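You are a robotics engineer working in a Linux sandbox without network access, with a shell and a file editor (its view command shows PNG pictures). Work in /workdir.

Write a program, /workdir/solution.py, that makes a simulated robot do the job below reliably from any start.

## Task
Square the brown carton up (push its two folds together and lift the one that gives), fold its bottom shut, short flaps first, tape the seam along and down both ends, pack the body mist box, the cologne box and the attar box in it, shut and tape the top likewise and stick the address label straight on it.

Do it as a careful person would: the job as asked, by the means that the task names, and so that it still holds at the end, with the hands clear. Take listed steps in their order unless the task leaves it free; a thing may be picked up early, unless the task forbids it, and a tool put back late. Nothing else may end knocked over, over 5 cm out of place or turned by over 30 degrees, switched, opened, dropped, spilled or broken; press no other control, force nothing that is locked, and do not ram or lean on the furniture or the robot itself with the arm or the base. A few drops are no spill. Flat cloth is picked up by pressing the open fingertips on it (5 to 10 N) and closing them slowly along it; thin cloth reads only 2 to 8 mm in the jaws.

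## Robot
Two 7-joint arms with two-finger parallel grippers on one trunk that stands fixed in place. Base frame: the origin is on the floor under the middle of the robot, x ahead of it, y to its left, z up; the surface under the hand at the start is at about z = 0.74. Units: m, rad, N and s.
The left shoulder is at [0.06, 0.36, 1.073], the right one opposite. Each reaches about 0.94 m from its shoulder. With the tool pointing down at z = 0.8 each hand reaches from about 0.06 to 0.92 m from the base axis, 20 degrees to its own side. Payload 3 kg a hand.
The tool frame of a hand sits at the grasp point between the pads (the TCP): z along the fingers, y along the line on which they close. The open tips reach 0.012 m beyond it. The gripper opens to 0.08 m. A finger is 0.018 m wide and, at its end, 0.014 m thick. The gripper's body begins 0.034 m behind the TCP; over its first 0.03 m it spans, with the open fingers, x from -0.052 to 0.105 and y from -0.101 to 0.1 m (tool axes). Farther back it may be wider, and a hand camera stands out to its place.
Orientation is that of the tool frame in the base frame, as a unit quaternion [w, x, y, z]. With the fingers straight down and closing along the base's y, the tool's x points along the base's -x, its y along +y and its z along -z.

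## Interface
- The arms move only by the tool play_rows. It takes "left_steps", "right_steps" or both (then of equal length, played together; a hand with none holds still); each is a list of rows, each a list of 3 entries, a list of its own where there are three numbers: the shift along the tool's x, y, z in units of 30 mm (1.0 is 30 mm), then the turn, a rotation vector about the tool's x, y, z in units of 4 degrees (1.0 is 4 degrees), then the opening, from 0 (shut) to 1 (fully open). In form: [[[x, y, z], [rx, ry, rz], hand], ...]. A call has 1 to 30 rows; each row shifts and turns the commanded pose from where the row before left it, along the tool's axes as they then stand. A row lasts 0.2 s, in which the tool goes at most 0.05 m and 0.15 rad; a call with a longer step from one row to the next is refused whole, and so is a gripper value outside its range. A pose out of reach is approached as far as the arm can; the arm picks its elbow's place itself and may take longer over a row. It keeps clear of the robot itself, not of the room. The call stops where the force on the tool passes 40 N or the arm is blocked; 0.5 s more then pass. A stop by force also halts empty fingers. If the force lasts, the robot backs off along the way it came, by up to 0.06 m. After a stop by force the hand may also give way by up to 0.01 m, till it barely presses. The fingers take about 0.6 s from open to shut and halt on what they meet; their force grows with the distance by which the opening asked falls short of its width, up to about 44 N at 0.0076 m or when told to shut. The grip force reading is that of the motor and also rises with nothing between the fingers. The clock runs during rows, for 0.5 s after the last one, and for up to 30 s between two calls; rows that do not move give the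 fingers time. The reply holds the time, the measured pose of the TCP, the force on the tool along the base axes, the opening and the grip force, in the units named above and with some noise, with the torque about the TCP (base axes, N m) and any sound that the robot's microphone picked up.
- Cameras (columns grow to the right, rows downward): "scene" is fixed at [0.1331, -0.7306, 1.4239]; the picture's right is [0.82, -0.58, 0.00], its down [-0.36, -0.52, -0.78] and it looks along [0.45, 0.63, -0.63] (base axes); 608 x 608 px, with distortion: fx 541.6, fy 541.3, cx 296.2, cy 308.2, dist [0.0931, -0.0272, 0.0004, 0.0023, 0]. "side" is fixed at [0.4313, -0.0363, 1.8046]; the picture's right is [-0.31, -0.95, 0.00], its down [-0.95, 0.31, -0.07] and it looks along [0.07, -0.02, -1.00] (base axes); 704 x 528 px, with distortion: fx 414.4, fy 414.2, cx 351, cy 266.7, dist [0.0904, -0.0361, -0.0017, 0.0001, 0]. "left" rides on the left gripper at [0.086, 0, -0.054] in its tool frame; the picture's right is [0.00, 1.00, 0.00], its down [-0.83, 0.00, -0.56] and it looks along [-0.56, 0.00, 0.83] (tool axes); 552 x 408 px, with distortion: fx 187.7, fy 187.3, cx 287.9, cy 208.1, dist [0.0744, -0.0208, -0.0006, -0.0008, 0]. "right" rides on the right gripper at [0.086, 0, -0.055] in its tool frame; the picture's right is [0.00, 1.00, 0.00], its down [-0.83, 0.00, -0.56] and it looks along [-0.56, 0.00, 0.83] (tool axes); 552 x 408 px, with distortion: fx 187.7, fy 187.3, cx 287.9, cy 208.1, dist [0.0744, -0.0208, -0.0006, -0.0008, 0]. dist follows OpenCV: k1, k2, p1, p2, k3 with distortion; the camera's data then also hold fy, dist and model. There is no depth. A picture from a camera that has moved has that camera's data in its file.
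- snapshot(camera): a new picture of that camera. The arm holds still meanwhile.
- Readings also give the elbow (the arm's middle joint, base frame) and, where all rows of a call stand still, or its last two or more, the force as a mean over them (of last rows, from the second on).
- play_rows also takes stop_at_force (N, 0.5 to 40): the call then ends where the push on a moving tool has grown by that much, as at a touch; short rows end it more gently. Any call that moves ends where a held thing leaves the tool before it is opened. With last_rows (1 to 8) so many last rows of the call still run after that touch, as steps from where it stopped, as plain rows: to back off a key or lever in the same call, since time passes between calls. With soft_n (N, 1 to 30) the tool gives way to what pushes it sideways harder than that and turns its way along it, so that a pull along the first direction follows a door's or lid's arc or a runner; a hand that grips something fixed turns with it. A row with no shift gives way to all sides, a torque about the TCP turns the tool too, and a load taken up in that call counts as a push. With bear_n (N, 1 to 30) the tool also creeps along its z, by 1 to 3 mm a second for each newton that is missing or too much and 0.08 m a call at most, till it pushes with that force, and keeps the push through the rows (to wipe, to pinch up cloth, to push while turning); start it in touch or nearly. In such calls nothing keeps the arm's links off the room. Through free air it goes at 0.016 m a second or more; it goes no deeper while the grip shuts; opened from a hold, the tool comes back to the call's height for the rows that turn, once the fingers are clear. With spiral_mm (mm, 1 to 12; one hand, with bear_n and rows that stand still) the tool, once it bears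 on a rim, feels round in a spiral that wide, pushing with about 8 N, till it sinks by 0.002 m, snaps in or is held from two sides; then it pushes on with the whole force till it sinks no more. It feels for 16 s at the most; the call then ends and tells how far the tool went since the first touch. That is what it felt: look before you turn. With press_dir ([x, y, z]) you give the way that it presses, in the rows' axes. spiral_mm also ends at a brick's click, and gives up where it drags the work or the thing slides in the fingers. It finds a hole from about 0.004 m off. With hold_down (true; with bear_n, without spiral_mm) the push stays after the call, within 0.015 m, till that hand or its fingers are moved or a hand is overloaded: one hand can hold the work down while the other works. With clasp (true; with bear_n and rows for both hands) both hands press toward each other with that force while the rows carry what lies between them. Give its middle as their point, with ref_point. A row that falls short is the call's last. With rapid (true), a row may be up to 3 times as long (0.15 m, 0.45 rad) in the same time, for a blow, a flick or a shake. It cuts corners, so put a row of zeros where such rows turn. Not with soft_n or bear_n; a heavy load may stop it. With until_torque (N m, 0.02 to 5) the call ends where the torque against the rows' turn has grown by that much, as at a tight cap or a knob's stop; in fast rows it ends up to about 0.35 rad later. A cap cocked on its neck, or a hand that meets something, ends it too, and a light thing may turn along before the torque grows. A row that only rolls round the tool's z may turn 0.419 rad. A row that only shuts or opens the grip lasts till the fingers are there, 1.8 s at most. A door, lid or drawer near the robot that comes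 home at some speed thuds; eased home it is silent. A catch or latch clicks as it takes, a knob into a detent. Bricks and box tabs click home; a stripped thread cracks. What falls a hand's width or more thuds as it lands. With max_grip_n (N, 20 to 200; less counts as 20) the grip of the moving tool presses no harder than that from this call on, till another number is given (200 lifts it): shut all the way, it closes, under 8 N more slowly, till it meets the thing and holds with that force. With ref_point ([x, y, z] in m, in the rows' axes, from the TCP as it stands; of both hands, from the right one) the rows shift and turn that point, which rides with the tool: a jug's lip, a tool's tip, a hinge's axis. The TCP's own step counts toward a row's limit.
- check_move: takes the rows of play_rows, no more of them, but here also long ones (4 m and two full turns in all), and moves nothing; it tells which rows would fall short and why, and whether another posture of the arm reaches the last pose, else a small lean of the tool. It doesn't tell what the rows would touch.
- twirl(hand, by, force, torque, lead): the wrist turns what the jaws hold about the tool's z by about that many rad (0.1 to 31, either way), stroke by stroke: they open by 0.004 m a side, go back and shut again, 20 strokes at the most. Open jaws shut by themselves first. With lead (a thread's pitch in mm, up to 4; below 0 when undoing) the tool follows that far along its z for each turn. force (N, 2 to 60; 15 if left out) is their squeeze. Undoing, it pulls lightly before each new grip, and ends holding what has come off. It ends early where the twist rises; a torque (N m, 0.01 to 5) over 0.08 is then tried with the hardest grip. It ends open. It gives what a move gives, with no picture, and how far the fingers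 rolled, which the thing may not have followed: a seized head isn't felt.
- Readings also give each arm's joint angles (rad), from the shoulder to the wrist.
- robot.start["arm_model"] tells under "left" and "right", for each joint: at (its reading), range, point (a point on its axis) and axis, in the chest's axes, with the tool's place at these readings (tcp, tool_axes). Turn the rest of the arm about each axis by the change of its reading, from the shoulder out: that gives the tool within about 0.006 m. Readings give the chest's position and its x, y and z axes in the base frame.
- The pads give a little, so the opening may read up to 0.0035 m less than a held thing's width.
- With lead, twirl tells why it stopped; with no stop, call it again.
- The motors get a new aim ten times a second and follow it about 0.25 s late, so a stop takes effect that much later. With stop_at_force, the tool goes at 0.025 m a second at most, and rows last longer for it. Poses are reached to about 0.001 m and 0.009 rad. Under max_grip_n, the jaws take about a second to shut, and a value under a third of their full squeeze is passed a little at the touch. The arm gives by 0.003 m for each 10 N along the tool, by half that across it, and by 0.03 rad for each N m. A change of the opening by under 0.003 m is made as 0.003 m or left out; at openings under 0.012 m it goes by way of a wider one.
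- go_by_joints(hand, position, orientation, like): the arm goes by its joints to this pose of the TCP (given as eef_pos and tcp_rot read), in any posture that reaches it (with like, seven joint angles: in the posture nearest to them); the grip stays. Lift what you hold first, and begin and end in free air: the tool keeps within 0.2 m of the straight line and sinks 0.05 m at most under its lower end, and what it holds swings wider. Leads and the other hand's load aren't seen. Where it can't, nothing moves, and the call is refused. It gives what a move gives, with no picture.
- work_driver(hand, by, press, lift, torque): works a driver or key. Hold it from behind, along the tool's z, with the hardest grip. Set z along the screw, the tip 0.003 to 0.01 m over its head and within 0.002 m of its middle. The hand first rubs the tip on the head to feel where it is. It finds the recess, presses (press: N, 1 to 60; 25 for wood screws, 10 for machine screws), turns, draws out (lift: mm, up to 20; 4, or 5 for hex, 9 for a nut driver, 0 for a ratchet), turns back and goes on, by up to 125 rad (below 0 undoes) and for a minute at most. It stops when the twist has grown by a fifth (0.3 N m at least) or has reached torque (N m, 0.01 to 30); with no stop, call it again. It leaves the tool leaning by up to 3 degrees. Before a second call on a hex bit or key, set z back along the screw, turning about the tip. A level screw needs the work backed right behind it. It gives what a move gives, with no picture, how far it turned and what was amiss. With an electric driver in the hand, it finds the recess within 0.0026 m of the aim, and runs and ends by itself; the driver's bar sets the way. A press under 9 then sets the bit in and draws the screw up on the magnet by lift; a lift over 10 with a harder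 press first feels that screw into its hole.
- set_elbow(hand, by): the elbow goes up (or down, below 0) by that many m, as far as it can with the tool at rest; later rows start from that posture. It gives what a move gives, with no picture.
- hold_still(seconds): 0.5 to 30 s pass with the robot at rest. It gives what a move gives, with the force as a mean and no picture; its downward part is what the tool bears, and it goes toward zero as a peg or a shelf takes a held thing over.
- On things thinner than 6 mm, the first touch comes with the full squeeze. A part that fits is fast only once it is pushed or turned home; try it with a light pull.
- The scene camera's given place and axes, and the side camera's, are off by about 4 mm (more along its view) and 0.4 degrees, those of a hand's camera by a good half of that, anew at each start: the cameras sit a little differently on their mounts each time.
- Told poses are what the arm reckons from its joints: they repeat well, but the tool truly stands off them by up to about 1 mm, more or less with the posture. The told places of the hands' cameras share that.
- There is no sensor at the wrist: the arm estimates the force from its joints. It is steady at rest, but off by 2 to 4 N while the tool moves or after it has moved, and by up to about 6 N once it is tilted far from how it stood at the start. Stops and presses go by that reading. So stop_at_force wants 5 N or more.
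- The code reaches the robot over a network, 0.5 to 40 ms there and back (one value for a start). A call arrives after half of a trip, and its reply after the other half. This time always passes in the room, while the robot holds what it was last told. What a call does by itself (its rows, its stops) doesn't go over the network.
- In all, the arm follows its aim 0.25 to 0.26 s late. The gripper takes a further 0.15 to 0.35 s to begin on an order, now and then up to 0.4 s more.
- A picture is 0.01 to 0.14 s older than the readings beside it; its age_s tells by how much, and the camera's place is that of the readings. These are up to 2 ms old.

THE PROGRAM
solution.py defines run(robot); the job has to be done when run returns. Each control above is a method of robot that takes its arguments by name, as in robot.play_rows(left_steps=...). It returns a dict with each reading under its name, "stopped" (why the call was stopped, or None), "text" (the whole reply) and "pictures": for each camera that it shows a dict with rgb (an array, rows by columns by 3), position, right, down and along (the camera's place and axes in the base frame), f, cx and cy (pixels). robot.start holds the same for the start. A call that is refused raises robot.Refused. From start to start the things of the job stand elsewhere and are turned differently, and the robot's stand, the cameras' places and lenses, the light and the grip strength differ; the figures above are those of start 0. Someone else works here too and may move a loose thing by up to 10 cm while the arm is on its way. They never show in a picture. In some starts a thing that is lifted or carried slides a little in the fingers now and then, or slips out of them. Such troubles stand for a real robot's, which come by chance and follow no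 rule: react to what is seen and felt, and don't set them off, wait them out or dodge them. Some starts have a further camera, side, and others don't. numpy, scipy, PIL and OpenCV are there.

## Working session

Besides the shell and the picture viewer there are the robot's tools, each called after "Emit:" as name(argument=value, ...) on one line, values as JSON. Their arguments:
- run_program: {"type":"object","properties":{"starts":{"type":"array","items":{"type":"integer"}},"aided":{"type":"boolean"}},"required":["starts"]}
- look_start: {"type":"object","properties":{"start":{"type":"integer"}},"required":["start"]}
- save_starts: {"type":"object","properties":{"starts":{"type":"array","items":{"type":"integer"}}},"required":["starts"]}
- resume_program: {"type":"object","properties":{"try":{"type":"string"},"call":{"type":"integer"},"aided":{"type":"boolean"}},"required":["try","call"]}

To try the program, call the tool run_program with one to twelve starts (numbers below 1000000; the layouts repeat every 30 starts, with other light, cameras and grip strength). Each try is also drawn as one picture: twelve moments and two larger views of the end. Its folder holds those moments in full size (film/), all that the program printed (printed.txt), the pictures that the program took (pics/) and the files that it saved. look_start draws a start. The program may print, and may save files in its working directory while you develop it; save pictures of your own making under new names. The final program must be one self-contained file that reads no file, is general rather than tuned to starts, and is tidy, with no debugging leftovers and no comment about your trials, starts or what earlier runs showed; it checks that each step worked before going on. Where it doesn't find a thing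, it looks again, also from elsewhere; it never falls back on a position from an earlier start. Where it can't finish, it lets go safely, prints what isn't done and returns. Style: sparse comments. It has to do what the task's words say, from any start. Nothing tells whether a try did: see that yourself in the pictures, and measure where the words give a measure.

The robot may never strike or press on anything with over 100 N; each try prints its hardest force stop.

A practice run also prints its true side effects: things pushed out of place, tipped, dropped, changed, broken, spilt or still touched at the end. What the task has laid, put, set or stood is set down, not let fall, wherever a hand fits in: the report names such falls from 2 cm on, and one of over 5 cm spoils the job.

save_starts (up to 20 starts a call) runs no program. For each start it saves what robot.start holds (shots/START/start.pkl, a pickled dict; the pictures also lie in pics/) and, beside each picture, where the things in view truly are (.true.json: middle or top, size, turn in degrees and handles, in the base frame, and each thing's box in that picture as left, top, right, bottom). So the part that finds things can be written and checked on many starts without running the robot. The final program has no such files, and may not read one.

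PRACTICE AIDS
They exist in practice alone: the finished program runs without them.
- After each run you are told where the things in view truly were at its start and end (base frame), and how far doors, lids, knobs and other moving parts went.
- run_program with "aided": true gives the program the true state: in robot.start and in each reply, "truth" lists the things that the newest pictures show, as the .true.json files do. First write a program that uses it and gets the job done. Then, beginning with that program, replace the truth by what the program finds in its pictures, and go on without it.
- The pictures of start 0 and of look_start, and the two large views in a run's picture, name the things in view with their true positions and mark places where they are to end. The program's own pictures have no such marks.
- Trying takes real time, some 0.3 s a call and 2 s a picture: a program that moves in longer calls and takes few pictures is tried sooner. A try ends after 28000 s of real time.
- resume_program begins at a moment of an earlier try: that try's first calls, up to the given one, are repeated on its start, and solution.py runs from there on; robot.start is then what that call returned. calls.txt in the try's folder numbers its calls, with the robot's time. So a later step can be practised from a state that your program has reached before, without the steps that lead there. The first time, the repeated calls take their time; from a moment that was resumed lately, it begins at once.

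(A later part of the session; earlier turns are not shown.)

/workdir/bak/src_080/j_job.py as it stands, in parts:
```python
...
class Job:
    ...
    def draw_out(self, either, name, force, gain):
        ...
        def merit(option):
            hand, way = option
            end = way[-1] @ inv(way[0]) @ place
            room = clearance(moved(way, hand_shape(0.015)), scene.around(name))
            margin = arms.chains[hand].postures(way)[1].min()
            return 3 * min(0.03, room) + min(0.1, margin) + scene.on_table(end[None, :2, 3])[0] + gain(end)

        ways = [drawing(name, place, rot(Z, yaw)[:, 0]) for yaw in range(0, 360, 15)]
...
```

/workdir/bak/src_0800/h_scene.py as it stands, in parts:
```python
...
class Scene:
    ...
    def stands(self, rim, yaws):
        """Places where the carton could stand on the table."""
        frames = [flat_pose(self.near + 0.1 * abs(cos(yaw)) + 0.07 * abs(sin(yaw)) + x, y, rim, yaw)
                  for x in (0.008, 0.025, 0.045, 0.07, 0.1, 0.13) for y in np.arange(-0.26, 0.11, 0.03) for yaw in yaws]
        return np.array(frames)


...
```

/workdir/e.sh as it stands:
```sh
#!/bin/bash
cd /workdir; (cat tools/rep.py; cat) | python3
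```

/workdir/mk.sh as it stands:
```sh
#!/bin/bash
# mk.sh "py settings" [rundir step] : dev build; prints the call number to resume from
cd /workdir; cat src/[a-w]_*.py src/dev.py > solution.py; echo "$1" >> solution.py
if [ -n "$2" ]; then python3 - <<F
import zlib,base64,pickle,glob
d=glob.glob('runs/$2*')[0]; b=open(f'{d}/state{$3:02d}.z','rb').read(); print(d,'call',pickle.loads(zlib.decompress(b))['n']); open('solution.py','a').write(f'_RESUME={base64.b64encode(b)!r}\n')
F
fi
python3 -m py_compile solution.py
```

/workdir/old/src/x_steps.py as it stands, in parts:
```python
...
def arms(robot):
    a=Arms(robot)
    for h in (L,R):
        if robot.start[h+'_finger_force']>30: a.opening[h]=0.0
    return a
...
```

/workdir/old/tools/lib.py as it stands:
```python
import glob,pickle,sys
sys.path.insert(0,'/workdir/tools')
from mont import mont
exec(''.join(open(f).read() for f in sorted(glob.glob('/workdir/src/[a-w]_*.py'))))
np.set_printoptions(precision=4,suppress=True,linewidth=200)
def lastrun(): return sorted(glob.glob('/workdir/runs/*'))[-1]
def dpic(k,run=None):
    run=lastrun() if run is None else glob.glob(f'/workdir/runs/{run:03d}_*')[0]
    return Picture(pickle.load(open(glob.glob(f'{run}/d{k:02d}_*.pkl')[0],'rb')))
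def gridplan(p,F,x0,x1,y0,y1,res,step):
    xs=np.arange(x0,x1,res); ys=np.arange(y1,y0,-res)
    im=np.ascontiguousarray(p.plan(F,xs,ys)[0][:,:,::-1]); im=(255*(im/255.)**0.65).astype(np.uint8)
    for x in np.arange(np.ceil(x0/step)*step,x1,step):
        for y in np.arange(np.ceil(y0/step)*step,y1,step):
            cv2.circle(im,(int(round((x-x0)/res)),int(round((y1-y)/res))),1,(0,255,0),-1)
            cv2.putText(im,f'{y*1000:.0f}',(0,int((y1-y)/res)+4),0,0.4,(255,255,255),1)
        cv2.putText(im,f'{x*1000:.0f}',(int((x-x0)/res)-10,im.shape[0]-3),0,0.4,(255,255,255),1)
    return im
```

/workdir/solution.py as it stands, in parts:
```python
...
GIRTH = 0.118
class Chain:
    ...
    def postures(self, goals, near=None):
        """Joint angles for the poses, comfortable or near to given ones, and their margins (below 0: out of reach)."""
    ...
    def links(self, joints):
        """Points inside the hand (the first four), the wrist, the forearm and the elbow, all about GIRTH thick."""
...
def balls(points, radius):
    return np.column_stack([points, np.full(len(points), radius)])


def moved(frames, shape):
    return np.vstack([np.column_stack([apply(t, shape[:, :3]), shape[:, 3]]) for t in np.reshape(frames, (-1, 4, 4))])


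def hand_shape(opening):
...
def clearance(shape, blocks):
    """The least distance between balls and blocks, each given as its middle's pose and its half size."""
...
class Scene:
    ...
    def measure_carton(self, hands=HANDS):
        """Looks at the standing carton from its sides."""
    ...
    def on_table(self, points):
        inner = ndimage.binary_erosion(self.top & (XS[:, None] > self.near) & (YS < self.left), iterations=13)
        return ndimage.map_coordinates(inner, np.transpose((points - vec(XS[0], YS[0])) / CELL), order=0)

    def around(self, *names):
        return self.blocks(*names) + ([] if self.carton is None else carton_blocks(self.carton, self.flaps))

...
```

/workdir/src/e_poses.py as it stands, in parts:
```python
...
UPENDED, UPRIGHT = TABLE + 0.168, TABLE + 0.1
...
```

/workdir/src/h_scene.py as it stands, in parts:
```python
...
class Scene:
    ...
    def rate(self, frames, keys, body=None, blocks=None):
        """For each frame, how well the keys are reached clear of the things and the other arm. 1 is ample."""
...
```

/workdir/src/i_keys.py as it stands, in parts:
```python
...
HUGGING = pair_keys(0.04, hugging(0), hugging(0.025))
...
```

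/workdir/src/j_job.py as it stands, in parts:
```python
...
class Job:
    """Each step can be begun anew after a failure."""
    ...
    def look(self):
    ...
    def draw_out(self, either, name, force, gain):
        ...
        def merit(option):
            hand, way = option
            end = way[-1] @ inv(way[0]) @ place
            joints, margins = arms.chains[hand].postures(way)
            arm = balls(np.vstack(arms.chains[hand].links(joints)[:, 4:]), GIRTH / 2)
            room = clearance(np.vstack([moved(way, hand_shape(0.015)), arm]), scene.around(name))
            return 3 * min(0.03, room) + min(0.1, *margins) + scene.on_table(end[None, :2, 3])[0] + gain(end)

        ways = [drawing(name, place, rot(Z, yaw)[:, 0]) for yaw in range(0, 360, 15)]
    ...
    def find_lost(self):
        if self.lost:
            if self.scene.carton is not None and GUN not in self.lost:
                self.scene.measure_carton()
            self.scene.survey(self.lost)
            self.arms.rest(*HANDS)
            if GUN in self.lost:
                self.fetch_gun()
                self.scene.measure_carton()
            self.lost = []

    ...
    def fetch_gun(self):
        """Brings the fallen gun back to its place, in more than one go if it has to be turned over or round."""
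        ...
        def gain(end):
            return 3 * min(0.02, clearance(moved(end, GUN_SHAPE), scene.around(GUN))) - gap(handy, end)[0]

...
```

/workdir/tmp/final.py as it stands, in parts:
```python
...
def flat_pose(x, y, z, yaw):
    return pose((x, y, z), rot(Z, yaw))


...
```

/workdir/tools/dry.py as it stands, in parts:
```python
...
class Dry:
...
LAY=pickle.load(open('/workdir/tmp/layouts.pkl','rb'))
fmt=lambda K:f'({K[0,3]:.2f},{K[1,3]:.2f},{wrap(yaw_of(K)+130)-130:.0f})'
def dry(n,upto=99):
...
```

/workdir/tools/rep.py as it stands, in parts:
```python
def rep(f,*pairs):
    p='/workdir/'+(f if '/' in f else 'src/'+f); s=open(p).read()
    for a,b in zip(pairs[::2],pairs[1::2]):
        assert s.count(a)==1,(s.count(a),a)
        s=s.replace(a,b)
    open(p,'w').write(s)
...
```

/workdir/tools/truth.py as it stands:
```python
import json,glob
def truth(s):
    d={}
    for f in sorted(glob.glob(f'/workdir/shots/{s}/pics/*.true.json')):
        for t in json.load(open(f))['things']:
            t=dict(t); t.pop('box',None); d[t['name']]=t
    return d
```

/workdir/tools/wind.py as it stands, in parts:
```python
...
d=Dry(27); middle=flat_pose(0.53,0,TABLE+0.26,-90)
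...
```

```bash
cd /workdir && cat > tmp/t1.py <<'E'
import sys; _src=open('/workdir/tools/dry.py').read().split("if __name__==")[0]; exec(_src)
for n in 4,5:
    LAYOUT=LAY[n]; d=Dry(n); job=Job(d); d.job=job; d.step=0; job.look(); sc=job.scene
    print(n,{k:fmt(v) for k,v in sc.places.items()}, fmt(job.stands['top']))
    print(sc.rate(flat_pose(0.523,0.216,UPRIGHT,-175) if n==5 else flat_pose(0.567,0.172,UPRIGHT,-179),HUGGING))
E
OMP_NUM_THREADS=1 python3 tmp/t1.py; grep -h "^== 1 " runs/081_start12[45]/log.txt; awk '/^== 10/,0' runs/081_start124/log.txt | grep -E "@carton|FAILED" | cut -c1-100 | head -16;  awk '/^== 10/,0' runs/081_start125/log.txt | grep -E "@carton|FAILED" | cut -c1-100 | head -8
```

```text
4 {'tape gun': '(0.61,-0.58,23)', 'label': '(0.61,0.03,-112)', 'feeder': '(0.61,0.03,-112)', 'leaflet': '(0.93,-0.26,-89)', 'flat carton': '(0.50,-0.28,-82)', 'body mist box': '(0.39,0.17,37)', 'cologne box': '(0.43,0.03,-156)', 'attar box': '(0.60,0.15,2)'} (0.49,0.18,-181)
[-0.2369]
5 {'tape gun': '(0.51,-0.43,4)', 'label': '(0.56,0.06,-76)', 'feeder': '(0.56,0.06,-76)', 'leaflet': '(0.80,-0.12,-89)', 'flat carton': '(0.41,-0.12,-93)', 'body mist box': '(0.34,0.32,-170)', 'cologne box': '(0.38,0.17,-204)', 'attar box': '(0.60,0.27,48)'} (0.45,0.21,-176)
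[-0.1035]
== 1 squaring the carton up call 7 real 38 b(0.422,0.029,-144) e(0.419,0.029,-133) p(0.507,0.130,-141) t(0.486,0.171,-179) t(0.455,0.100,-84)
== 1 squaring the carton up call 7 real 36 b(0.417,-0.031,-144) e(0.368,0.059,-131) p(0.476,0.190,-152) t(0.450,0.209,-176) t(0.420,0.051,-81)
@carton 66 s0.41 0.88 0.88 (0.505,0.141,-140) err 1,2,0.0 skew -2 [75, 79, 1, -1]
@carton 68 s0.44 0.88 0.85 (0.485,0.172,-178) err 0,2,0.5 skew -1 [73, 77, -4, -1]
@carton 70 s0.54 0.76 0.70 (0.484,0.174,-179) err 1,2,-0.6 skew 0 [81, 81, 69, 71]
!FAILED test shut _fl2
@carton 73 s0.52 0.77 0.77 (0.482,0.139,174) err 1,1,-1.0 skew 1 [82, 81, 76, 75]
@carton 75 s0.48 0.20 0.73 (0.561,0.172,-180) err -0,1,0.2 skew 1 [80, 81, 70, 73]
@carton 77 s0.48 0.20 0.70 (0.567,0.174,-179) err 1,1,-0.1 skew 0 [80, 81, 72, 70]
@carton 79 s0.48 0.19 0.72 (0.567,0.173,-179) err -0,1,-0.0 skew 1 [80, 80, 73, 73]
!FAILED the carton could not be carried to its place shut settle
@carton 82 s0.47 0.18 0.72 (0.567,0.173,-179) err 0,1,-0.4 skew 1 [80, 81, 72, 71]
@carton 84 s0.47 0.19 0.73 (0.567,0.173,-179) err 0,0,-0.1 skew 1 [80, 81, 72, 73]
@carton 86 s0.47 0.20 0.73 (0.568,0.173,-179) err 1,1,0.2 skew 1 [81, 81, 73, 73]
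@carton 88 s0.48 0.23 0.75 (0.567,0.174,-179) err 0,2,0.1 skew 1 [81, 80, 70, 71]
!FAILED stopped in row 3 (right hand): the force on the tool passed its limit  shut settle carry_by_
@carton 91 s0.52 0.76 0.75 (0.568,0.174,-179) err 1,3,0.3 skew 1 [80, 81, 73, 79]
!FAILED stopped in row 3 (right hand): the force on the tool passed its limit  shut settle carry_by_
@carton 71 s0.38 0.91 0.91 (0.474,0.191,-150) err -0,-0,0.3 skew -0 [79, 75, 1, -1]
@carton 73 s0.43 0.90 0.90 (0.450,0.207,-176) err -0,-1,-0.4 skew 1 [78, 74, -2, -1]
@carton 75 s0.53 0.77 0.77 (0.450,0.208,-176) err 0,-1,-0.1 skew 0 [82, 83, 68, 73]
!FAILED test shut _fl2
@carton 78 s0.50 0.18 0.74 (0.494,0.184,-165) err -1,1,2.1 skew -0 [81, 83, 75, 81]
@carton 80 s0.47 0.18 0.73 (0.523,0.217,-171) err -2,-0,1.9 skew 0 [82, 84, 74, 61]
@carton 82 s0.48 0.18 0.74 (0.523,0.216,-175) err -1,0,1.4 skew 1 [79, 82, 74, 64]
!FAILED stopped in row 3 (right hand): the force on the tool passed its limit  shut settle carry_by_
```

```bash
cd /workdir && awk '/^@carton 73/,/^@carton 75/' runs/081_start124/log.txt | cut -c1-230 | head -16;  awk '/^== 10/,0' runs/081_start126/log.txt | grep -E "@carton|FAILED" | cut -c1-100 | head -8; for s in 124 125 126 110; do awk '/^== 3/,/^== 4/' runs/081_start$s/log.txt | grep -E "@carton" | sed -n 2,6p | grep -oE "\(.*\)" | tr '\n' ' '; echo; done
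```

```text
@carton 73 s0.52 0.77 0.77 (0.482,0.139,174) err 1,1,-1.0 skew 1 [82, 81, 76, 75]
#442 carry_by_walls.settle t=802.2 L[0.4934,0.2502,1.0506] F[-1,0,0] w0.0399 R[0.4712,0.0276,1.0496] F[0,0,1] w0.0399 
#443 carry_by_walls.settle t=804.7 L[0.4924,0.2501,0.8276] F[0,1,0] w0.0399 R[0.4707,0.0284,0.8265] F[-1,0,0] w0.0399 
#444 carry_by_walls.settle t=806.0 L[0.4908,0.2308,0.8277] F[-1,2,0] w0.0399 R[0.4719,0.0466,0.8261] F[0,0,-3] w0.0399 
#445 carry_by_walls.settle t=807.5 L[0.4902,0.225,0.8277] F[0,7,0] w0.0399 R[0.4737,0.0523,0.8264] F[0,-3,0] w0.0399 
#446 carry_by_walls.settle t=808.6 L[0.4904,0.2251,0.828] F[0,9,0] w0.0399 R[0.4742,0.0525,0.8259] F[0,-7,0] w0.0399 
#447 carry_by_walls.settle t=809.7 L[0.4905,0.2251,0.8273] F[0,9,-1] w0.0399 R[0.4742,0.0525,0.8259] F[0,-7,0] w0.0399 
#448 carry_by_walls.settle t=810.8 L[0.4903,0.2251,0.8277] F[1,11,-1] w0.0399 R[0.4742,0.0525,0.8259] F[0,-7,0] w0.0399 
#449 carry_by_walls.settle t=814.7 L[0.4124,0.2454,0.836] F[-2,10,-1] w0.0405 R[0.41,0.0724,0.8339] F[-1,-10,1] w0.0399 | attar =[484,163,761]y-4t0 cologn=[541,153,765]y-180t0 carton=[482,84,792]y178t90 body m=[431,165,765]y175t0
#450 carry_by_walls.settle t=818.6 L[0.484,0.2826,0.8273] F[-1,-1,1] w0.0399 R[0.488,0.0605,0.8263] F[1,0,0] w0.0399 | attar =[560,178,761]y-2t0 cologn=[616,170,765]y-177t0 carton=[561,99,792]y-180t90 body m=[506,177,765]y177t0
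#451 look_from.measure_carton t=820.7 L[0.4849,0.2826,1.0514] F[0,2,-1] w0.0399 R[0.488,0.0592,1.0494] F[-2,0,0] w0.0399 
#452 look_from.measure_carton t=822.0 L[0.5396,0.3487,1.1078] F[0,0,0] w0.0801 R[0.5391,-0.0068,1.1064] F[-1,2,-1] w0.0801 
pic 74 look_from.measure_carton left 
pic 75 look_from.measure_carton right 
@carton 75 s0.48 0.20 0.73 (0.561,0.172,-180) err -0,1,0.2 skew 1 [80, 81, 70, 73]
@carton 66 s0.40 0.88 0.88 (0.564,0.058,-146) err 1,1,0.8 skew -1 [71, 79, -7, -3]
@carton 68 s0.44 0.90 0.90 (0.559,0.051,176) err 1,0,-0.1 skew -0 [69, 77, -7, -2]
@carton 70 s0.53 0.73 0.75 (0.560,0.053,176) err 2,1,-0.3 skew -1 [81, 81, 70, 70]
!FAILED test shut _fl2
@carton 73 s0.52 0.78 0.79 (0.558,0.015,168) err 2,-0,-0.6 skew 1 [82, 82, 77, 73]
@carton 75 s0.53 0.75 0.71 (0.565,0.051,176) err 1,2,-0.4 skew -1 [81, 81, 82, 47]
@carton 77 s0.53 0.75 0.75 (0.564,0.053,175) err -0,4,-0.8 skew 1 [84, 89, 92, 89]
@carton 85 s0.54 0.84 0.84 (0.565,0.051,175) err 1,2,-0.9 skew 1 [82, 82, 83, 82]
(0.422,0.030,-144) (0.425,0.026,-143) (0.437,0.008,-150) (0.428,0.034,-144) (0.427,0.037,-146) 
(0.417,-0.030,-144) (0.422,-0.040,-142) (0.435,-0.059,-148) (0.421,-0.028,-143) (0.421,-0.029,-145) 
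(0.481,-0.049,-151) (0.483,-0.058,-150) (0.499,-0.081,-157) (0.488,-0.046,-151) (0.488,-0.044,-153) 
(0.467,-0.030,-148) (0.469,-0.035,-147) (0.483,-0.055,-153) (0.473,-0.027,-148) (0.472,-0.025,-150) 
```

```bash
cd /workdir && for f in $(grep -l " swivel" runs/0[5-8]*/log.txt); do echo $f $(grep -h "^== 1 " $f | grep -oE "b\(.*\) p" ) $(grep -E "@carton| swivel" $f | grep -B1 -A1 swivel | grep "@carton" | grep -oE "\(.*\)"); done | head -20; f=$(grep -l " swivel" runs/0[5-8]*/log.txt | tail -1); grep " swivel" $f | cut -c1-220 | head -12
```

```text
runs/069_start56/log.txt b(0.651,0.040,160) e(0.650,-0.080,-128) p (0.651,0.031,156) (0.627,-0.106,-128)
runs/071_start56/log.txt (0.651,0.031,156) (0.627,-0.109,-128)
runs/077_start116/log.txt b(0.651,0.040,160) e(0.650,-0.080,-128) p (0.647,0.034,157) (0.619,-0.121,-128)
runs/079_start116/log.txt b(0.651,0.040,160) e(0.650,-0.080,-128) p (0.644,0.032,155) (0.627,-0.108,-128)
#226 swivel.turn_over t=410.3 L[0.6913,0.1334,1.0494] F[-1,0,3] w0.04 R[0.597,-0.0694,1.0503] F[-1,-1,0] w0.04 
#227 swivel.turn_over t=413.0 L[0.6909,0.1337,0.8944] F[0,-1,2] w0.04 R[0.5964,-0.0695,0.8954] F[0,-1,0] w0.04 
#228 swivel.turn_over t=414.3 L[0.6831,0.116,0.894] F[0,-1,2] w0.04 R[0.6049,-0.0519,0.8951] F[1,0,0] w0.04 
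#229 swivel.turn_over t=415.8 L[0.6807,0.1106,0.8945] F[2,3,1] w0.04 R[0.6074,-0.0467,0.8948] F[-1,-3,0] w0.04 | carton=[671,98,861]y155t90
#230 swivel.turn_over t=416.9 L[0.6809,0.1112,0.8951] F[2,5,1] w0.04 R[0.6081,-0.046,0.8943] F[-2,-5,-1] w0.04 
#231 swivel.turn_over t=418.0 L[0.6812,0.1111,0.8951] F[3,6,1] w0.04 R[0.6078,-0.0458,0.8946] F[-2,-6,-1] w0.04 
#232 swivel.turn_over t=419.1 L[0.6813,0.1117,0.895] F[3,8,2] w0.04 R[0.6087,-0.0457,0.895] F[-3,-8,-1] w0.04 | carton=[672,100,861]y155t90
#233 swivel.turn_over t=423.1 L[0.6099,0.0349,0.9011] F[-3,8,0] w0.04 R[0.6857,-0.121,0.9039] F[4,-7,0] w0.04 | carton=[562,-5,861]y-154t90
#234 swivel.turn_over t=426.8 L[0.5615,-0.011,0.8945] F[1,-2,2] w0.04 R[0.7376,-0.1491,0.8953] F[-2,1,0] w0.04 | carton=[570,-65,861]y-128t90
```

```bash
cd /workdir && cp bak/src_080/j_job.py bak/src_080/i_keys.py src/ && ./e.sh <<'E'
rep('j_job.py','''            room = clearance(moved(way, hand_shape(0.015)), scene.around(name))
            margin = arms.chains[hand].postures(way)[1].min()
            return 3 * min(0.03, room) + min(0.1, margin) + scene.on_table(end[None, :2, 3])[0] + gain(end)
''','''            joints, margins = arms.chains[hand].postures(way)
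            arm = balls(np.vstack(arms.chains[hand].links(joints)[:, 4:]), GIRTH / 2)
            room = clearance(np.vstack([moved(way, hand_shape(0.015)), arm]), scene.around(name))
            return 3 * min(0.03, room) + min(0.1, *margins) + scene.on_table(end[None, :2, 3])[0] + gain(end)
''','''                self.fetch_gun()
            self.lost = []''','''                self.fetch_gun()
                self.scene.measure_carton()
            self.lost = []''')
E
./mk.sh "_FAILS=10"; OMP_NUM_THREADS=1 timeout 500 python3 tools/dry.py 26 4 | cut -c1-200 | head; cp -r src bak/src_082; cat src/[a-w]_*.py > solution.py; python3 -m pyflakes solution.py 2>&1 | head -5; wc solution.py; head -40 solution.py; cat src/g_looks.py | head -95
```

```text
== 26 near 0.53 t=881 calls=438 pics=67 jumps=25 cpu=27 b(0.65,0.04,-200)0.7 e(0.65,-0.08,-128)1.0 p(0.60,0.14,-139)1.0 t(0.60,-0.08,-200)0.6 t(0.60,-0.08,-84)1.0
== 4 near 0.27 t=870 calls=430 pics=65 jumps=25 cpu=30 b(0.42,0.03,-144)0.8 e(0.41,0.03,-139)1.0 p(0.50,0.13,-141)1.0 t(0.49,0.18,-181)1.0 t(0.46,0.09,-84)1.0
  3.fold_long:598<shut l.q4=0.00
  11.lay_label:752<stick_label r.JUMP=-27
python3.13: No module named pyflakes
  2058  12246 102955 solution.py
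"""Squares up, tapes, packs and labels a carton with two arms, by what the two hand cameras see."""
import contextlib
import functools
import itertools
import math

import cv2
import numpy as np
from scipy import ndimage
from scipy.spatial.transform import Rotation

L, R = HANDS = "left", "right"
SIDE = {L: 1, R: -1}
X, Y, Z = np.eye(3)
rad, deg = math.radians, math.degrees


class Failed(Exception):
    pass


# ---------------------------------------------------------------- geometry

def sin(degrees):
    return math.sin(rad(degrees))


def cos(degrees):
    return math.cos(rad(degrees))


def vec(*a):
    return np.array(a, float)


def unit(v):
    v = np.asarray(v, float)
    return v / np.linalg.norm(v)




# ---------------------------------------------------------------- how the things look

def patch(x0, x1, y0, y1):
    return grid(np.arange(x0 + 0.001, x1, 0.003), np.arange(y0 + 0.001, y1, 0.003))


def frame_patch(half, width):
    points = patch(-half[0] - width, half[0] + width, -half[1] - width, half[1] + width)
    return points[(np.abs(points) > half[:2]).any(1)]


def ring_patch(centre, inner, outer):
    points = patch(-outer, outer, -outer, outer)
    radius = np.linalg.norm(points, axis=1)
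    return points[(inner <= radius) & (radius < outer)] + centre[:2]


def plain_patches(colour, half, *heights):
    return [(colour, sign / len(heights), height, points) for height in heights
            for sign, points in ((1, patch(-half[0], half[0], -half[1], half[1])), (-1, frame_patch(half, 0.015)))]


def sleeve(foot, top):
    return np.stack([foot, np.roll(foot, -1, 0), np.roll(top, -1, 0), top], 1)


def cuboid(half, low, high):
    return np.vstack([sleeve(rectangle(half, low), rectangle(half, high)), [rectangle(half, high)]])


def disc(centre, radius):
    rim = vec(*((cos(a), sin(a), 0) for a in range(0, 360, 18))) * radius + centre
    return np.stack([rim[:9], rim[1:10], rim[18:9:-1], rim[:10:-1]], 1)


def lying(faces, z):
    return lambda x, y, yaw: apply(flat_pose(x, y, z, yaw), faces)


def standing(rim):
    """The walls and the four upper flaps of the carton, whose end walls may be skewed."""
    def shape(x, y, yaw, skew, *flaps):
        faces = list(sleeve(rectangle(OUTER, TABLE - rim), rectangle(OUTER, CARD / 2)))
        for out, angle in zip(SIDES, flaps):
            along = np.cross(Z, out) * (INNER - 0.003)
            faces.append([on_flap(out, angle, r, CARD / 2) + along * s
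                          for r, s in ((0, -1), (0, 1), (FLAP, 1), (FLAP, -1))])
        return apply(flat_pose(x, y, rim, yaw), np.array(faces) @ vec(X, (-sin(skew), cos(skew), 0), Z))
    return shape


def gun_parts():
    """Points that fill the gun's handle, hub, roll of tape and side plate."""
    points = grid(np.arange(-0.152, 0.15, 0.004), np.arange(-0.06, 0.065, 0.004), np.arange(0.001, 0.055, 0.004))
    (x, y, z), radius = points.T, np.linalg.norm((points - HUB)[:, :2], axis=1)
    plate = (x > -0.038) & (y > -0.037 - 0.14 * x) & (y < np.interp(x, (0.067, 0.148), (0.02, -0.05)))
    return [points[part] for part in ((np.abs(points - HANDLE) < (0.0646, 0.0106, 0.013)).all(1),
                                      (radius < 0.0367) & (z > 0.004), (abs(radius - 0.0455) < 0.0088) & (z > 0.004),
                                      plate & (z < 0.004))]


GUN_PARTS = gun_parts()
PADS = np.vstack([cuboid(vec(0.0078, 0.0052, 0), -0.0051, 0.011) + (-0.0005, y, 0) for y in (-0.045, 0.045)])
BOXES = {"body mist box": "crimson", "cologne box": "yellow", "attar box": "navy"}
# For each thing: the patches and yaws to search for, and the colour and faces of its outline.
LOOKS = {
    "flat carton": (plain_patches("card", FLAT, 0.006), range(-180, 0, 5), "card", cuboid(FLAT, 0, 0.009) + X * 0.002),
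    GUN: ([("red", 0.4, 0.035, patch(-0.153, -0.025, -0.028, -0.007)), ("red", 0.3, HUB[2], ring_patch(HUB, 0, 0.036)),
           ("card", 0.3, HUB[2], ring_patch(HUB, 0.039, 0.055))], range(-180, 180, 6), "red",
          np.vstack([cuboid(vec(0.0646, 0.0106, 0), -0.013, 0.013) + HANDLE, disc(HUB, 0.0367)])),
    "label": ([("white", 0.5, FEEDER, patch(-0.038, 0.038, -0.04, 0.04)),
               ("dark", 0.5, FEEDER, np.vstack([patch(-0.06, 0.06, 0.043, 0.1), patch(-0.06, -0.042, -0.01, 0.043),
                                               patch(0.042, 0.06, -0.01, 0.043)]))],
              range(-270, 90, 6), "white", rectangle(LABEL, FEEDER)[None]),
    "leaflet": ([("white", 0.4, 0.008, patch(-0.21, 0.21, -0.093, -0.086)),
                 ("table", 0.3, 0, patch(-0.21, 0.21, -0.11, -0.1)),
                 ("white", 0.3, 0.06, patch(-0.21, 0.21, -0.06, -0.045))], range(-130, -50, 3), "white",
                vec(((-0.21, -0.0965, 0), (0.21, -0.0965, 0), (0.21, 0.0965, 0.265), (-0.21, 0.0965, 0.265)))),
    **{name: (plain_patches(colour, BOX, 0, 0.036), range(-90, 90, 9), colour, None) for name, colour in BOXES.items()}}
# The room that each thing takes: blocks, given by their middle and half size.
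BULK = {"flat carton": [(shift(z=0.005), FLAT + 0.005)],
        GUN: [(shift(-0.088, -0.0175, 0.022), (0.066, 0.012, 0.022)),
              (shift(0.036, 0.003, 0.029), (0.052, 0.06, 0.029)),
              (shift(0.115, -0.03, 0.029), (0.04, 0.033, 0.029))],
        "feeder": [(shift(0, 0.043, FEEDER / 2), (0.06, 0.059, FEEDER / 2)), (shift(z=FEEDER), LABEL + 0.002)],
        "leaflet": [(shift(0, 0.016, 0.121) @ turn(X, -36), (0.21, 0.02, 0.17))],
        **{name: [(shift(z=BOX[2]), BOX)] for name in BOXES}}
ARM_BASES = [(shift(0.06, y, z), half) for y in (-0.36, 0.36)
             for z, half in ((0.9, (0.07, 0.07, 0.25)), (1.073, (0.07, 0.135, 0.075)))]
```

Emit:
run_program(starts=[130,131,132,133,134,135,136,137,138,139])

```text
start 130: the program ran to its end; ended at 966 s after 528 calls; force stops 0; side effects: none; picture: runs/082_start130/film.png
truly, at the start (base frame, m): brown carton middle [0.408, -0.158, 0.742], turned -75.0 degrees; body mist box middle [0.408, -0.001, 0.758], turned -91.0 degrees; brown carton inside top [0.365, -0.169, 0.813], turned -75.0 degrees; cologne box middle [0.586, 0.099, 0.758], turned 40.0 degrees; attar box middle [0.429, 0.108, 0.758], turned -41.0 degrees; address label middle [0.638, -0.061, 0.815], turned -102.0 degrees; brown carton back top flap middle [0.528, -0.27, 0.751], turned to 0.0 degrees (shut 90.0, open 0.0); brown carton right top flap middle [0.532, -0.3, 0.744], turned to -0.0 degrees (shut 90.0, open 0.0); brown carton back wall middle [0.445, -0.293, 0.751], turned to 178.0 degrees (shut 90.0, open 0.0); brown carton right wall middle [0.453, -0.322, 0.744], turned to 2.0 degrees (shut 90.0, open 0.0); brown carton front top flap middle [0.492, -0.135, 0.742], turned to 0.0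 degrees (shut 90.0, open 0.0); brown carton left top flap middle [0.48, -0.107, 0.748], turned to 0.0 degrees (shut 90.0, open 0.0); brown carton back bottom flap middle [0.362, -0.315, 0.751], turned to 0.0 degrees (shut 90.0, open 0.0); brown carton right bottom flap middle [0.373, -0.343, 0.744], turned to -0.0 degrees (shut 90.0, open 0.0); brown carton left wall middle [0.4, -0.129, 0.748], turned to 2.0 degrees (shut 90.0, open 0.0); label feeder middle [0.681, -0.07, 0.777], turned -102.0 degrees
truly, at the end (base frame, m): brown carton middle [0.483, 0.02, 0.792], turned -165.0 degrees; body mist box middle [0.411, 0.082, 0.765], turned -167.0 degrees; brown carton inside top [0.465, 0.09, 0.748], turned -165.0 degrees; cologne box middle [0.519, 0.107, 0.765], turned 21.0 degrees; attar box middle [0.461, 0.099, 0.761], turned 14.0 degrees; address label middle [0.474, 0.059, 0.845], turned -75.0 degrees; brown carton back top flap middle [0.455, 0.125, 0.843], turned to 90.3 degrees (shut 90.0, open 0.0); brown carton left top flap middle [0.529, 0.107, 0.839], turned to 89.9 degrees (shut 90.0, open 0.0); brown carton back wall middle [0.446, 0.159, 0.792], turned to 90.0 degrees (shut 90.0, open 0.0); brown carton right top flap middle [0.401, 0.072, 0.839], turned to 89.9 degrees (shut 90.0, open 0.0); brown carton front top flap middle [0.474, 0.055, 0.843], turned to 90.3 degrees (shut 90.0, open 0.0); brown carton left wall middle [0.563, 0.116, 0.792], turned to 90.0 degrees (shut 90.0, open 0.0); brown carton back bottom flap middle [0.455, 0.125, 0.742], turned to 90.0 degrees (shut 90.0, open 0.0); red tape gun middle [0.536, -0.572, 0.769], turned -10.0 degrees; brown carton left bottom flap middle [0.529, 0.107, 0.745], turned to 89.7 degrees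 (shut 90.0, open 0.0); brown carton right wall middle [0.366, 0.063, 0.792], turned to 90.0 degrees (shut 90.0, open 0.0)
truly, parts that move: brown carton back top flap turns from 90 (shut) to 0 (open) degrees: 0 at the start, -78.7 to 90.4 on the way, 90.3 at the end; brown carton right top flap turns from 90 (shut) to 0 (open) degrees: -0 at the start, -97.6 to 140.3 on the way, 89.9 at the end; brown carton back wall turns from 90 (shut) to 0 (open) degrees: 178 at the start, 45.9 to 178 on the way, 90 at the end; brown carton right wall turns from 90 (shut) to 0 (open) degrees: 2 at the start, 2 to 134.1 on the way, 90 at the end; brown carton front top flap turns from 90 (shut) to 0 (open) degrees: 0 at the start, -79 to 90.3 on the way, 90.3 at the end; brown carton left top flap turns from 90 (shut) to 0 (open) degrees: 0 at the start, -97 to 140.7 on the way, 89.9 at the end; brown carton back bottom flap turns from 90 (shut) to 0 (open) degrees: 0 at the start, -1.4 to 90.4 on the way, 90 at the end; brown carton right bottom flap turns from 90 (shut) to 0 (open) degrees: -0 at the start, -0 to 154.7 on the way, 89.7 at the end

start 131: the program ran to its end; ended at 975 s after 535 calls; force stops 0; side effects: none; picture: runs/082_start131/film.png
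truly, at the start (base frame, m): brown carton middle [0.421, -0.121, 0.742], turned -95.0 degrees; body mist box middle [0.349, 0.096, 0.758], turned 69.0 degrees; brown carton inside top [0.377, -0.117, 0.813], turned -95.0 degrees; cologne box middle [0.524, 0.059, 0.758], turned 87.0 degrees; attar box middle [0.379, 0.224, 0.758], turned 108.0 degrees; address label middle [0.638, 0.04, 0.815], turned -90.0 degrees; brown carton back top flap middle [0.494, -0.268, 0.751], turned to 0.0 degrees (shut 90.0, open 0.0); brown carton right top flap middle [0.487, -0.298, 0.744], turned to -0.0 degrees (shut 90.0, open 0.0); brown carton back wall middle [0.408, -0.26, 0.751], turned to 178.0 degrees (shut 90.0, open 0.0); brown carton right wall middle [0.405, -0.29, 0.744], turned to 2.0 degrees (shut 90.0, open 0.0); brown carton front top flap middle [0.507, -0.129, 0.742], turned to 0.0 degrees (shut 90.0, open 0.0); brown carton left top flap middle [0.506, -0.099, 0.748], turned to 0.0 degrees (shut 90.0, open 0.0); red tape gun middle [0.504, -0.506, 0.769], turned 10.0 degrees; brown carton left wall middle [0.424, -0.091, 0.748], turned to 2.0 degrees (shut 90.0, open 0.0); brown carton back bottom flap middle [0.322, -0.252, 0.751], turned to 0.0 degrees (shut 90.0, open 0.0); brown carton right bottom flap middle [0.323, -0.282, 0.744], turned to -0.0 degrees (shut 90.0, open 0.0)
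truly, at the end (base frame, m): brown carton middle [0.488, 0.101, 0.792], turned -179.0 degrees; body mist box middle [0.432, 0.179, 0.765], turned -1.0 degrees; brown carton inside top [0.486, 0.173, 0.748], turned -179.0 degrees; cologne box middle [0.542, 0.178, 0.765], turned -174.0 degrees; attar box middle [0.484, 0.181, 0.761], turned 180.0 degrees; address label middle [0.486, 0.137, 0.845], turned -92.0 degrees; brown carton back top flap middle [0.486, 0.209, 0.843], turned to 90.3 degrees (shut 90.0, open 0.0); brown carton right top flap middle [0.42, 0.171, 0.839], turned to 90.0 degrees (shut 90.0, open 0.0); brown carton left top flap middle [0.553, 0.174, 0.839], turned to 90.0 degrees (shut 90.0, open 0.0); brown carton back wall middle [0.485, 0.245, 0.792], turned to 90.1 degrees (shut 90.0, open 0.0); brown carton front top flap middle [0.487, 0.137, 0.843], turned to 90.3 degrees (shut 90.0, open 0.0); brown carton right wall middle [0.385, 0.171, 0.792], turned to 89.9 degrees (shut 90.0, open 0.0); brown carton left wall middle [0.588, 0.175, 0.792], turned to 89.9 degrees (shut 90.0, open 0.0); red tape gun middle [0.504, -0.507, 0.769], turned 10.0 degrees; brown carton back bottom flap middle [0.486, 0.209, 0.742], turned to 90.0 degrees (shut 90.0, open 0.0); brown carton left bottom flap middle [0.553, 0.174, 0.745], turned to 89.7 degrees (shut 90.0, open 0.0)
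truly, parts that move: brown carton back top flap turns from 90 (shut) to 0 (open) degrees: 0 at the start, -78.8 to 90.4 on the way, 90.3 at the end; brown carton right top flap turns from 90 (shut) to 0 (open) degrees: -0 at the start, -98.4 to 140.7 on the way, 90 at the end; brown carton back wall turns from 90 (shut) to 0 (open) degrees: 178 at the start, 45 to 178 on the way, 90.1 at the end; brown carton right wall turns from 90 (shut) to 0 (open) degrees: 2 at the start, 2 to 135 on the way, 89.9 at the end; brown carton front top flap turns from 90 (shut) to 0 (open) degrees: 0 at the start, -79.3 to 90.4 on the way, 90.3 at the end; brown carton left top flap turns from 90 (shut) to 0 (open) degrees: 0 at the start, -97.1 to 140.7 on the way, 90 at the end; brown carton left wall turns from 90 (shut) to 0 (open) degrees: 2 at the start, 2 to 135 on the way, 89.9 at the end; brown carton back bottom flap turns from 90 (shut) to 0 (open) degrees: 0 at the start, -0.1 to 90.4 on the way, 90 at the end

start 132: the program ran to its end; ended at 278 s after 178 calls; force stops 0; side effects: none; picture: runs/082_start132/film.png
truly, at the start (base frame, m): brown carton middle [0.358, -0.123, 0.742], turned -92.0 degrees; body mist box middle [0.31, 0.092, 0.758], turned -124.0 degrees; brown carton inside top [0.313, -0.121, 0.813], turned -92.0 degrees; cologne box middle [0.472, 0.124, 0.758], turned -6.0 degrees; attar box middle [0.6, 0.212, 0.758], turned 97.0 degrees; address label middle [0.556, -0.081, 0.815], turned -84.0 degrees; carton leaflet middle [0.803, -0.256, 0.873], turned -89.0 degrees; label feeder middle [0.599, -0.077, 0.777], turned -84.0 degrees; brown carton back top flap middle [0.438, -0.266, 0.751], turned to 0.0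 degrees (shut 90.0, open 0.0); brown carton right top flap middle [0.433, -0.296, 0.744], turned to -0.0 degrees (shut 90.0, open 0.0); brown carton front top flap middle [0.444, -0.126, 0.742], turned to 0.0 degrees (shut 90.0, open 0.0); red tape gun middle [0.492, -0.5, 0.769], turned -6.0 degrees; brown carton left top flap middle [0.441, -0.096, 0.748], turned to 0.0 degrees (shut 90.0, open 0.0); brown carton back wall middle [0.352, -0.262, 0.751], turned to 178.0 degrees (shut 90.0, open 0.0); brown carton right wall middle [0.351, -0.293, 0.744], turned to 2.0 degrees (shut 90.0, open 0.0); brown carton left wall middle [0.359, -0.093, 0.748], turned to 2.0 degrees (shut 90.0, open 0.0)
truly, at the end (base frame, m): brown carton middle [0.479, 0.08, 0.879], turned -47.0 degrees; body mist box middle [0.79, 0.42, 0.758], turned -180.0 degrees; brown carton inside top [0.402, 0.05, 0.865], turned -47.0 degrees; cologne box middle [0.7, 0.359, 0.758], turned 0.0 degrees; attar box middle [0.43, 0.413, 0.758], turned -179.0 degrees; address label middle [0.556, -0.081, 0.814], turned -84.0 degrees; brown carton back top flap middle [0.453, -0.082, 0.915], turned to 0.5 degrees (shut 90.0, open 0.0); brown carton left bottom flap middle [0.347, 0.1, 0.938], turned to 0.4 degrees (shut 90.0, open 0.0); brown carton left wall middle [0.406, 0.054, 0.972], turned to 86.1 degrees (shut 90.0, open 0.0); brown carton front bottom flap middle [0.417, 0.128, 0.844], turned to 1.2 degrees (shut 90.0, open 0.0); brown carton left top flap middle [0.466, 0.008, 1.006], turned to 0.0 degrees (shut 90.0, open 0.0); brown carton front top flap middle [0.541, 0.031, 0.914], turned to 1.2 degrees (shut 90.0, open 0.0); red tape gun middle [0.492, -0.5, 0.769], turned -6.0 degrees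; brown carton back wall middle [0.391, -0.033, 0.879], turned to 93.9 degrees (shut 90.0, open 0.0); brown carton right top flap middle [0.523, -0.054, 0.82], turned to 0.6 degrees (shut 90.0, open 0.0); carton leaflet middle [0.803, -0.256, 0.873], turned -89.0 degrees
truly, parts that move: brown carton back top flap turns from 90 (shut) to 0 (open) degrees: 0 at the start, 0 to 0.5 on the way, 0.5 at the end; brown carton right top flap turns from 90 (shut) to 0 (open) degrees: -0 at the start, -0.1 to 0.6 on the way, 0.6 at the end; brown carton front top flap turns from 90 (shut) to 0 (open) degrees: 0 at the start, 0 to 1.5 on the way, 1.2 at the end; brown carton left top flap turns from 90 (shut) to 0 (open) degrees: 0 at the start, 0 to 0 on the way, 0 at the end; brown carton back wall turns from 90 (shut) to 0 (open) degrees: 178 at the start, 45.8 to 178 on the way, 93.9 at the end; brown carton right wall turns from 90 (shut) to 0 (open) degrees: 2 at the start, 2 to 134.2 on the way, 86.1 at the end; brown carton left wall turns from 90 (shut) to 0 (open) degrees: 2 at the start, 2 to 134.2 on the way, 86.1 at the end; brown carton right bottom flap turns from 90 (shut) to 0 (open) degrees: -0 at the start, -0 to 2.8 on the way, 2.8 at the end
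Stopped: the carton does not stand as it should. Not done: folding the short bottom flaps; shutting and taping the bottom; turning the carton over; opening the top; packing the body mist box; packing the cologne box; packing the attar box; folding the short top flaps; shutting and taping the top; sticking the label on.

start 133: the program ran to its end; ended at 969 s after 539 calls; force stops 0; side effects: body mist box was let fall 2 cm into its place; attar box was let fall 2 cm into its place; picture: runs/082_start133/film.png
truly, at the start (base frame, m): brown carton middle [0.447, -0.113, 0.742], turned -93.0 degrees; body mist box middle [0.374, 0.103, 0.758], turned 26.0 degrees; brown carton inside top [0.402, -0.111, 0.813], turned -93.0 degrees; cologne box middle [0.481, 0.102, 0.758], turned 171.0 degrees; attar box middle [0.411, 0.231, 0.758], turned 61.0 degrees; address label middle [0.619, -0.048, 0.815], turned -107.0 degrees; brown carton back top flap middle [0.525, -0.257, 0.751], turned to 0.0 degrees (shut 90.0, open 0.0); brown carton right top flap middle [0.52, -0.287, 0.744], turned to -0.0 degrees (shut 90.0, open 0.0); brown carton back wall middle [0.439, -0.253, 0.751], turned to 178.0 degrees (shut 90.0, open 0.0); brown carton right wall middle [0.437, -0.283, 0.744], turned to 2.0 degrees (shut 90.0, open 0.0); red tape gun middle [0.585, -0.521, 0.769], turned -2.0 degrees; brown carton front top flap middle [0.533, -0.118, 0.742], turned to 0.0 degrees (shut 90.0, open 0.0); label feeder middle [0.66, -0.06, 0.777], turned -107.0 degrees; brown carton left top flap middle [0.531, -0.087, 0.748], turned to 0.0 degrees (shut 90.0, open 0.0); carton leaflet middle [0.92, -0.24, 0.873], turned -95.0 degrees; brown carton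 back bottom flap middle [0.353, -0.248, 0.751], turned to 0.0 degrees (shut 90.0, open 0.0)
truly, at the end (base frame, m): brown carton middle [0.508, 0.028, 0.792], turned -179.0 degrees; body mist box middle [0.453, 0.104, 0.765], turned 179.0 degrees; brown carton inside top [0.506, 0.1, 0.748], turned -179.0 degrees; cologne box middle [0.563, 0.108, 0.765], turned 6.0 degrees; attar box middle [0.506, 0.109, 0.761], turned -180.0 degrees; address label middle [0.506, 0.068, 0.845], turned -89.0 degrees; brown carton back top flap middle [0.505, 0.136, 0.843], turned to 90.3 degrees (shut 90.0, open 0.0); brown carton back wall middle [0.505, 0.172, 0.792], turned to 90.1 degrees (shut 90.0, open 0.0); brown carton right top flap middle [0.44, 0.099, 0.839], turned to 90.0 degrees (shut 90.0, open 0.0); brown carton left top flap middle [0.572, 0.102, 0.839], turned to 90.0 degrees (shut 90.0, open 0.0); brown carton front top flap middle [0.507, 0.064, 0.843], turned to 90.3 degrees (shut 90.0, open 0.0); brown carton right wall middle [0.404, 0.098, 0.792], turned to 89.9 degrees (shut 90.0, open 0.0); brown carton left wall middle [0.608, 0.102, 0.792], turned to 89.9 degrees (shut 90.0, open 0.0); red tape gun middle [0.591, -0.522, 0.769], turned -2.0 degrees; brown carton back bottom flap middle [0.505, 0.136, 0.742], turned to 90.0 degrees (shut 90.0, open 0.0); brown carton left bottom flap middle [0.572, 0.102, 0.745], turned to 89.7 degrees (shut 90.0, open 0.0)
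truly, parts that move: brown carton back top flap turns from 90 (shut) to 0 (open) degrees: 0 at the start, -78.9 to 90.3 on the way, 90.3 at the end; brown carton right top flap turns from 90 (shut) to 0 (open) degrees: -0 at the start, -98 to 140.6 on the way, 90 at the end; brown carton back wall turns from 90 (shut) to 0 (open) degrees: 178 at the start, 45.4 to 178 on the way, 90.1 at the end; brown carton right wall turns from 90 (shut) to 0 (open) degrees: 2 at the start, 2 to 134.6 on the way, 89.9 at the end; brown carton front top flap turns from 90 (shut) to 0 (open) degrees: 0 at the start, -78.7 to 90.3 on the way, 90.3 at the end; brown carton left top flap turns from 90 (shut) to 0 (open) degrees: 0 at the start, -96.8 to 140.3 on the way, 90 at the end; brown carton back bottom flap turns from 90 (shut) to 0 (open) degrees: 0 at the start, 0 to 90.4 on the way, 90 at the end; brown carton right bottom flap turns from 90 (shut) to 0 (open) degrees: -0 at the start, -0 to 154.9 on the way, 89.7 at the end

start 134: the program ran to its end; ended at 933 s after 515 calls; force stops 6, the hardest at 54 N; side effects: body mist box was let fall 2 cm into its place; cologne box was let fall 2 cm into its place; picture: runs/082_start134/film.png
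truly, at the start (base frame, m): brown carton middle [0.479, -0.076, 0.742], turned -96.0 degrees; body mist box middle [0.333, 0.146, 0.758], turned 177.0 degrees; brown carton inside top [0.434, -0.071, 0.813], turned -96.0 degrees; cologne box middle [0.485, 0.117, 0.758], turned -125.0 degrees; attar box middle [0.475, 0.289, 0.758], turned 69.0 degrees; address label middle [0.615, 0.125, 0.815], turned -64.0 degrees; brown carton left wall middle [0.482, -0.046, 0.748], turned to 2.0 degrees (shut 90.0, open 0.0); brown carton back wall middle [0.463, -0.215, 0.751], turned to 178.0 degrees (shut 90.0, open 0.0); brown carton left top flap middle [0.564, -0.055, 0.748], turned to 0.0 degrees (shut 90.0, open 0.0); brown carton front top flap middle [0.564, -0.086, 0.742], turned to 0.0 degrees (shut 90.0, open 0.0); brown carton back top flap middle [0.549, -0.225, 0.751], turned to 0.0 degrees (shut 90.0, open 0.0); brown carton right wall middle [0.46, -0.246, 0.744], turned to 2.0 degrees (shut 90.0, open 0.0); brown carton right top flap middle [0.542, -0.254, 0.744], turned to -0.0 degrees (shut 90.0, open 0.0); brown carton left bottom flap middle [0.4, -0.037, 0.748], turned to 0.0 degrees (shut 90.0, open 0.0); brown carton front bottom flap middle [0.393, -0.067, 0.742], turned to 0.0 degrees (shut 90.0, open 0.0); brown carton back bottom flap middle [0.377, -0.206, 0.751], turned to 0.0 degrees (shut 90.0, open 0.0)
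truly, at the end (base frame, m): brown carton middle [0.438, 0.095, 0.792], turned -164.0 degrees; body mist box middle [0.363, 0.156, 0.765], turned 14.0 degrees; brown carton inside top [0.418, 0.164, 0.748], turned -164.0 degrees; cologne box middle [0.47, 0.182, 0.765], turned -160.0 degrees; attar box middle [0.413, 0.174, 0.761], turned -165.0 degrees; address label middle [0.615, 0.125, 0.815], turned -64.0 degrees; brown carton back top flap middle [0.406, 0.206, 0.865], turned to 52.9 degrees (shut 90.0, open 0.0); brown carton left top flap middle [0.482, 0.183, 0.841], turned to 87.0 degrees (shut 90.0, open 0.0); brown carton front top flap middle [0.43, 0.123, 0.865], turned to 52.9 degrees (shut 90.0, open 0.0); brown carton back wall middle [0.398, 0.233, 0.792], turned to 90.1 degrees (shut 90.0, open 0.0); brown carton left wall middle [0.516, 0.193, 0.792], turned to 89.9 degrees (shut 90.0, open 0.0); brown carton right top flap middle [0.355, 0.146, 0.841], turned to 87.0 degrees (shut 90.0, open 0.0); red tape gun middle [0.458, -0.487, 0.769], turned 11.0 degrees; brown carton left bottom flap middle [0.482, 0.183, 0.745], turned to 89.7 degrees (shut 90.0, open 0.0); brown carton back bottom flap middle [0.408, 0.199, 0.742], turned to 90.0 degrees (shut 90.0, open 0.0); brown carton right wall middle [0.32, 0.136, 0.792], turned to 89.9 degrees (shut 90.0, open 0.0)
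truly, parts that move: brown carton left wall turns from 90 (shut) to 0 (open) degrees: 2 at the start, 2 to 134.9 on the way, 89.9 at the end; brown carton back wall turns from 90 (shut) to 0 (open) degrees: 178 at the start, 45.1 to 178 on the way, 90.1 at the end; brown carton left top flap turns from 90 (shut) to 0 (open) degrees: 0 at the start, -97.7 to 140.6 on the way, 87 at the end; brown carton front top flap turns from 90 (shut) to 0 (open) degrees: 0 at the start, -79.1 to 90.4 on the way, 52.9 at the end; brown carton back top flap turns from 90 (shut) to 0 (open) degrees: 0 at the start, -79.1 to 90.4 on the way, 52.9 at the end; brown carton right wall turns from 90 (shut) to 0 (open) degrees: 2 at the start, 2 to 134.9 on the way, 89.9 at the end; brown carton right top flap turns from 90 (shut) to 0 (open) degrees: -0 at the start, -97.7 to 140.7 on the way, 87 at the end; brown carton left bottom flap turns from 90 (shut) to 0 (open) degrees: 0 at the start, 0 to 153 on the way, 89.7 at the end
Stopped: stopped in row 3 (left hand): the force on the tool passed its limit at 41 N (the readings are from after the stop); the commanded pose is now the measured one. Not done: shutting and taping the top; sticking the label on.

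start 135: the program ran to its end; ended at 1080 s after 604 calls; force stops 0; side effects: cologne box was let fall 2 cm into its place; picture: runs/082_start135/film.png
truly, at the start (base frame, m): brown carton middle [0.408, -0.138, 0.742], turned -108.0 degrees; body mist box middle [0.32, 0.148, 0.758], turned -119.0 degrees; brown carton inside top [0.365, -0.124, 0.813], turned -108.0 degrees; cologne box middle [0.439, 0.115, 0.758], turned 179.0 degrees; attar box middle [0.406, 0.275, 0.758], turned 40.0 degrees; address label middle [0.605, -0.003, 0.815], turned -88.0 degrees; brown carton left top flap middle [0.495, -0.134, 0.748], turned to 0.0 degrees (shut 90.0, open 0.0); brown carton front top flap middle [0.49, -0.164, 0.742], turned to 0.0 degrees (shut 90.0, open 0.0); label feeder middle [0.648, -0.001, 0.777], turned -88.0 degrees; brown carton left wall middle [0.417, -0.109, 0.748], turned to 2.0 degrees (shut 90.0, open 0.0); brown carton back top flap middle [0.448, -0.297, 0.751], turned to 0.0 degrees (shut 90.0, open 0.0); brown carton right top flap middle [0.435, -0.325, 0.744], turned to -0.0 degrees (shut 90.0, open 0.0); carton leaflet middle [0.879, -0.303, 0.873], turned -93.0 degrees; brown carton back wall middle [0.365, -0.271, 0.751], turned to 178.0 degrees (shut 90.0, open 0.0); red tape gun middle [0.488, -0.456, 0.769], turned 19.0 degrees; brown carton left bottom flap middle [0.338, -0.084, 0.748], turned to 0.0 degrees (shut 90.0, open 0.0)
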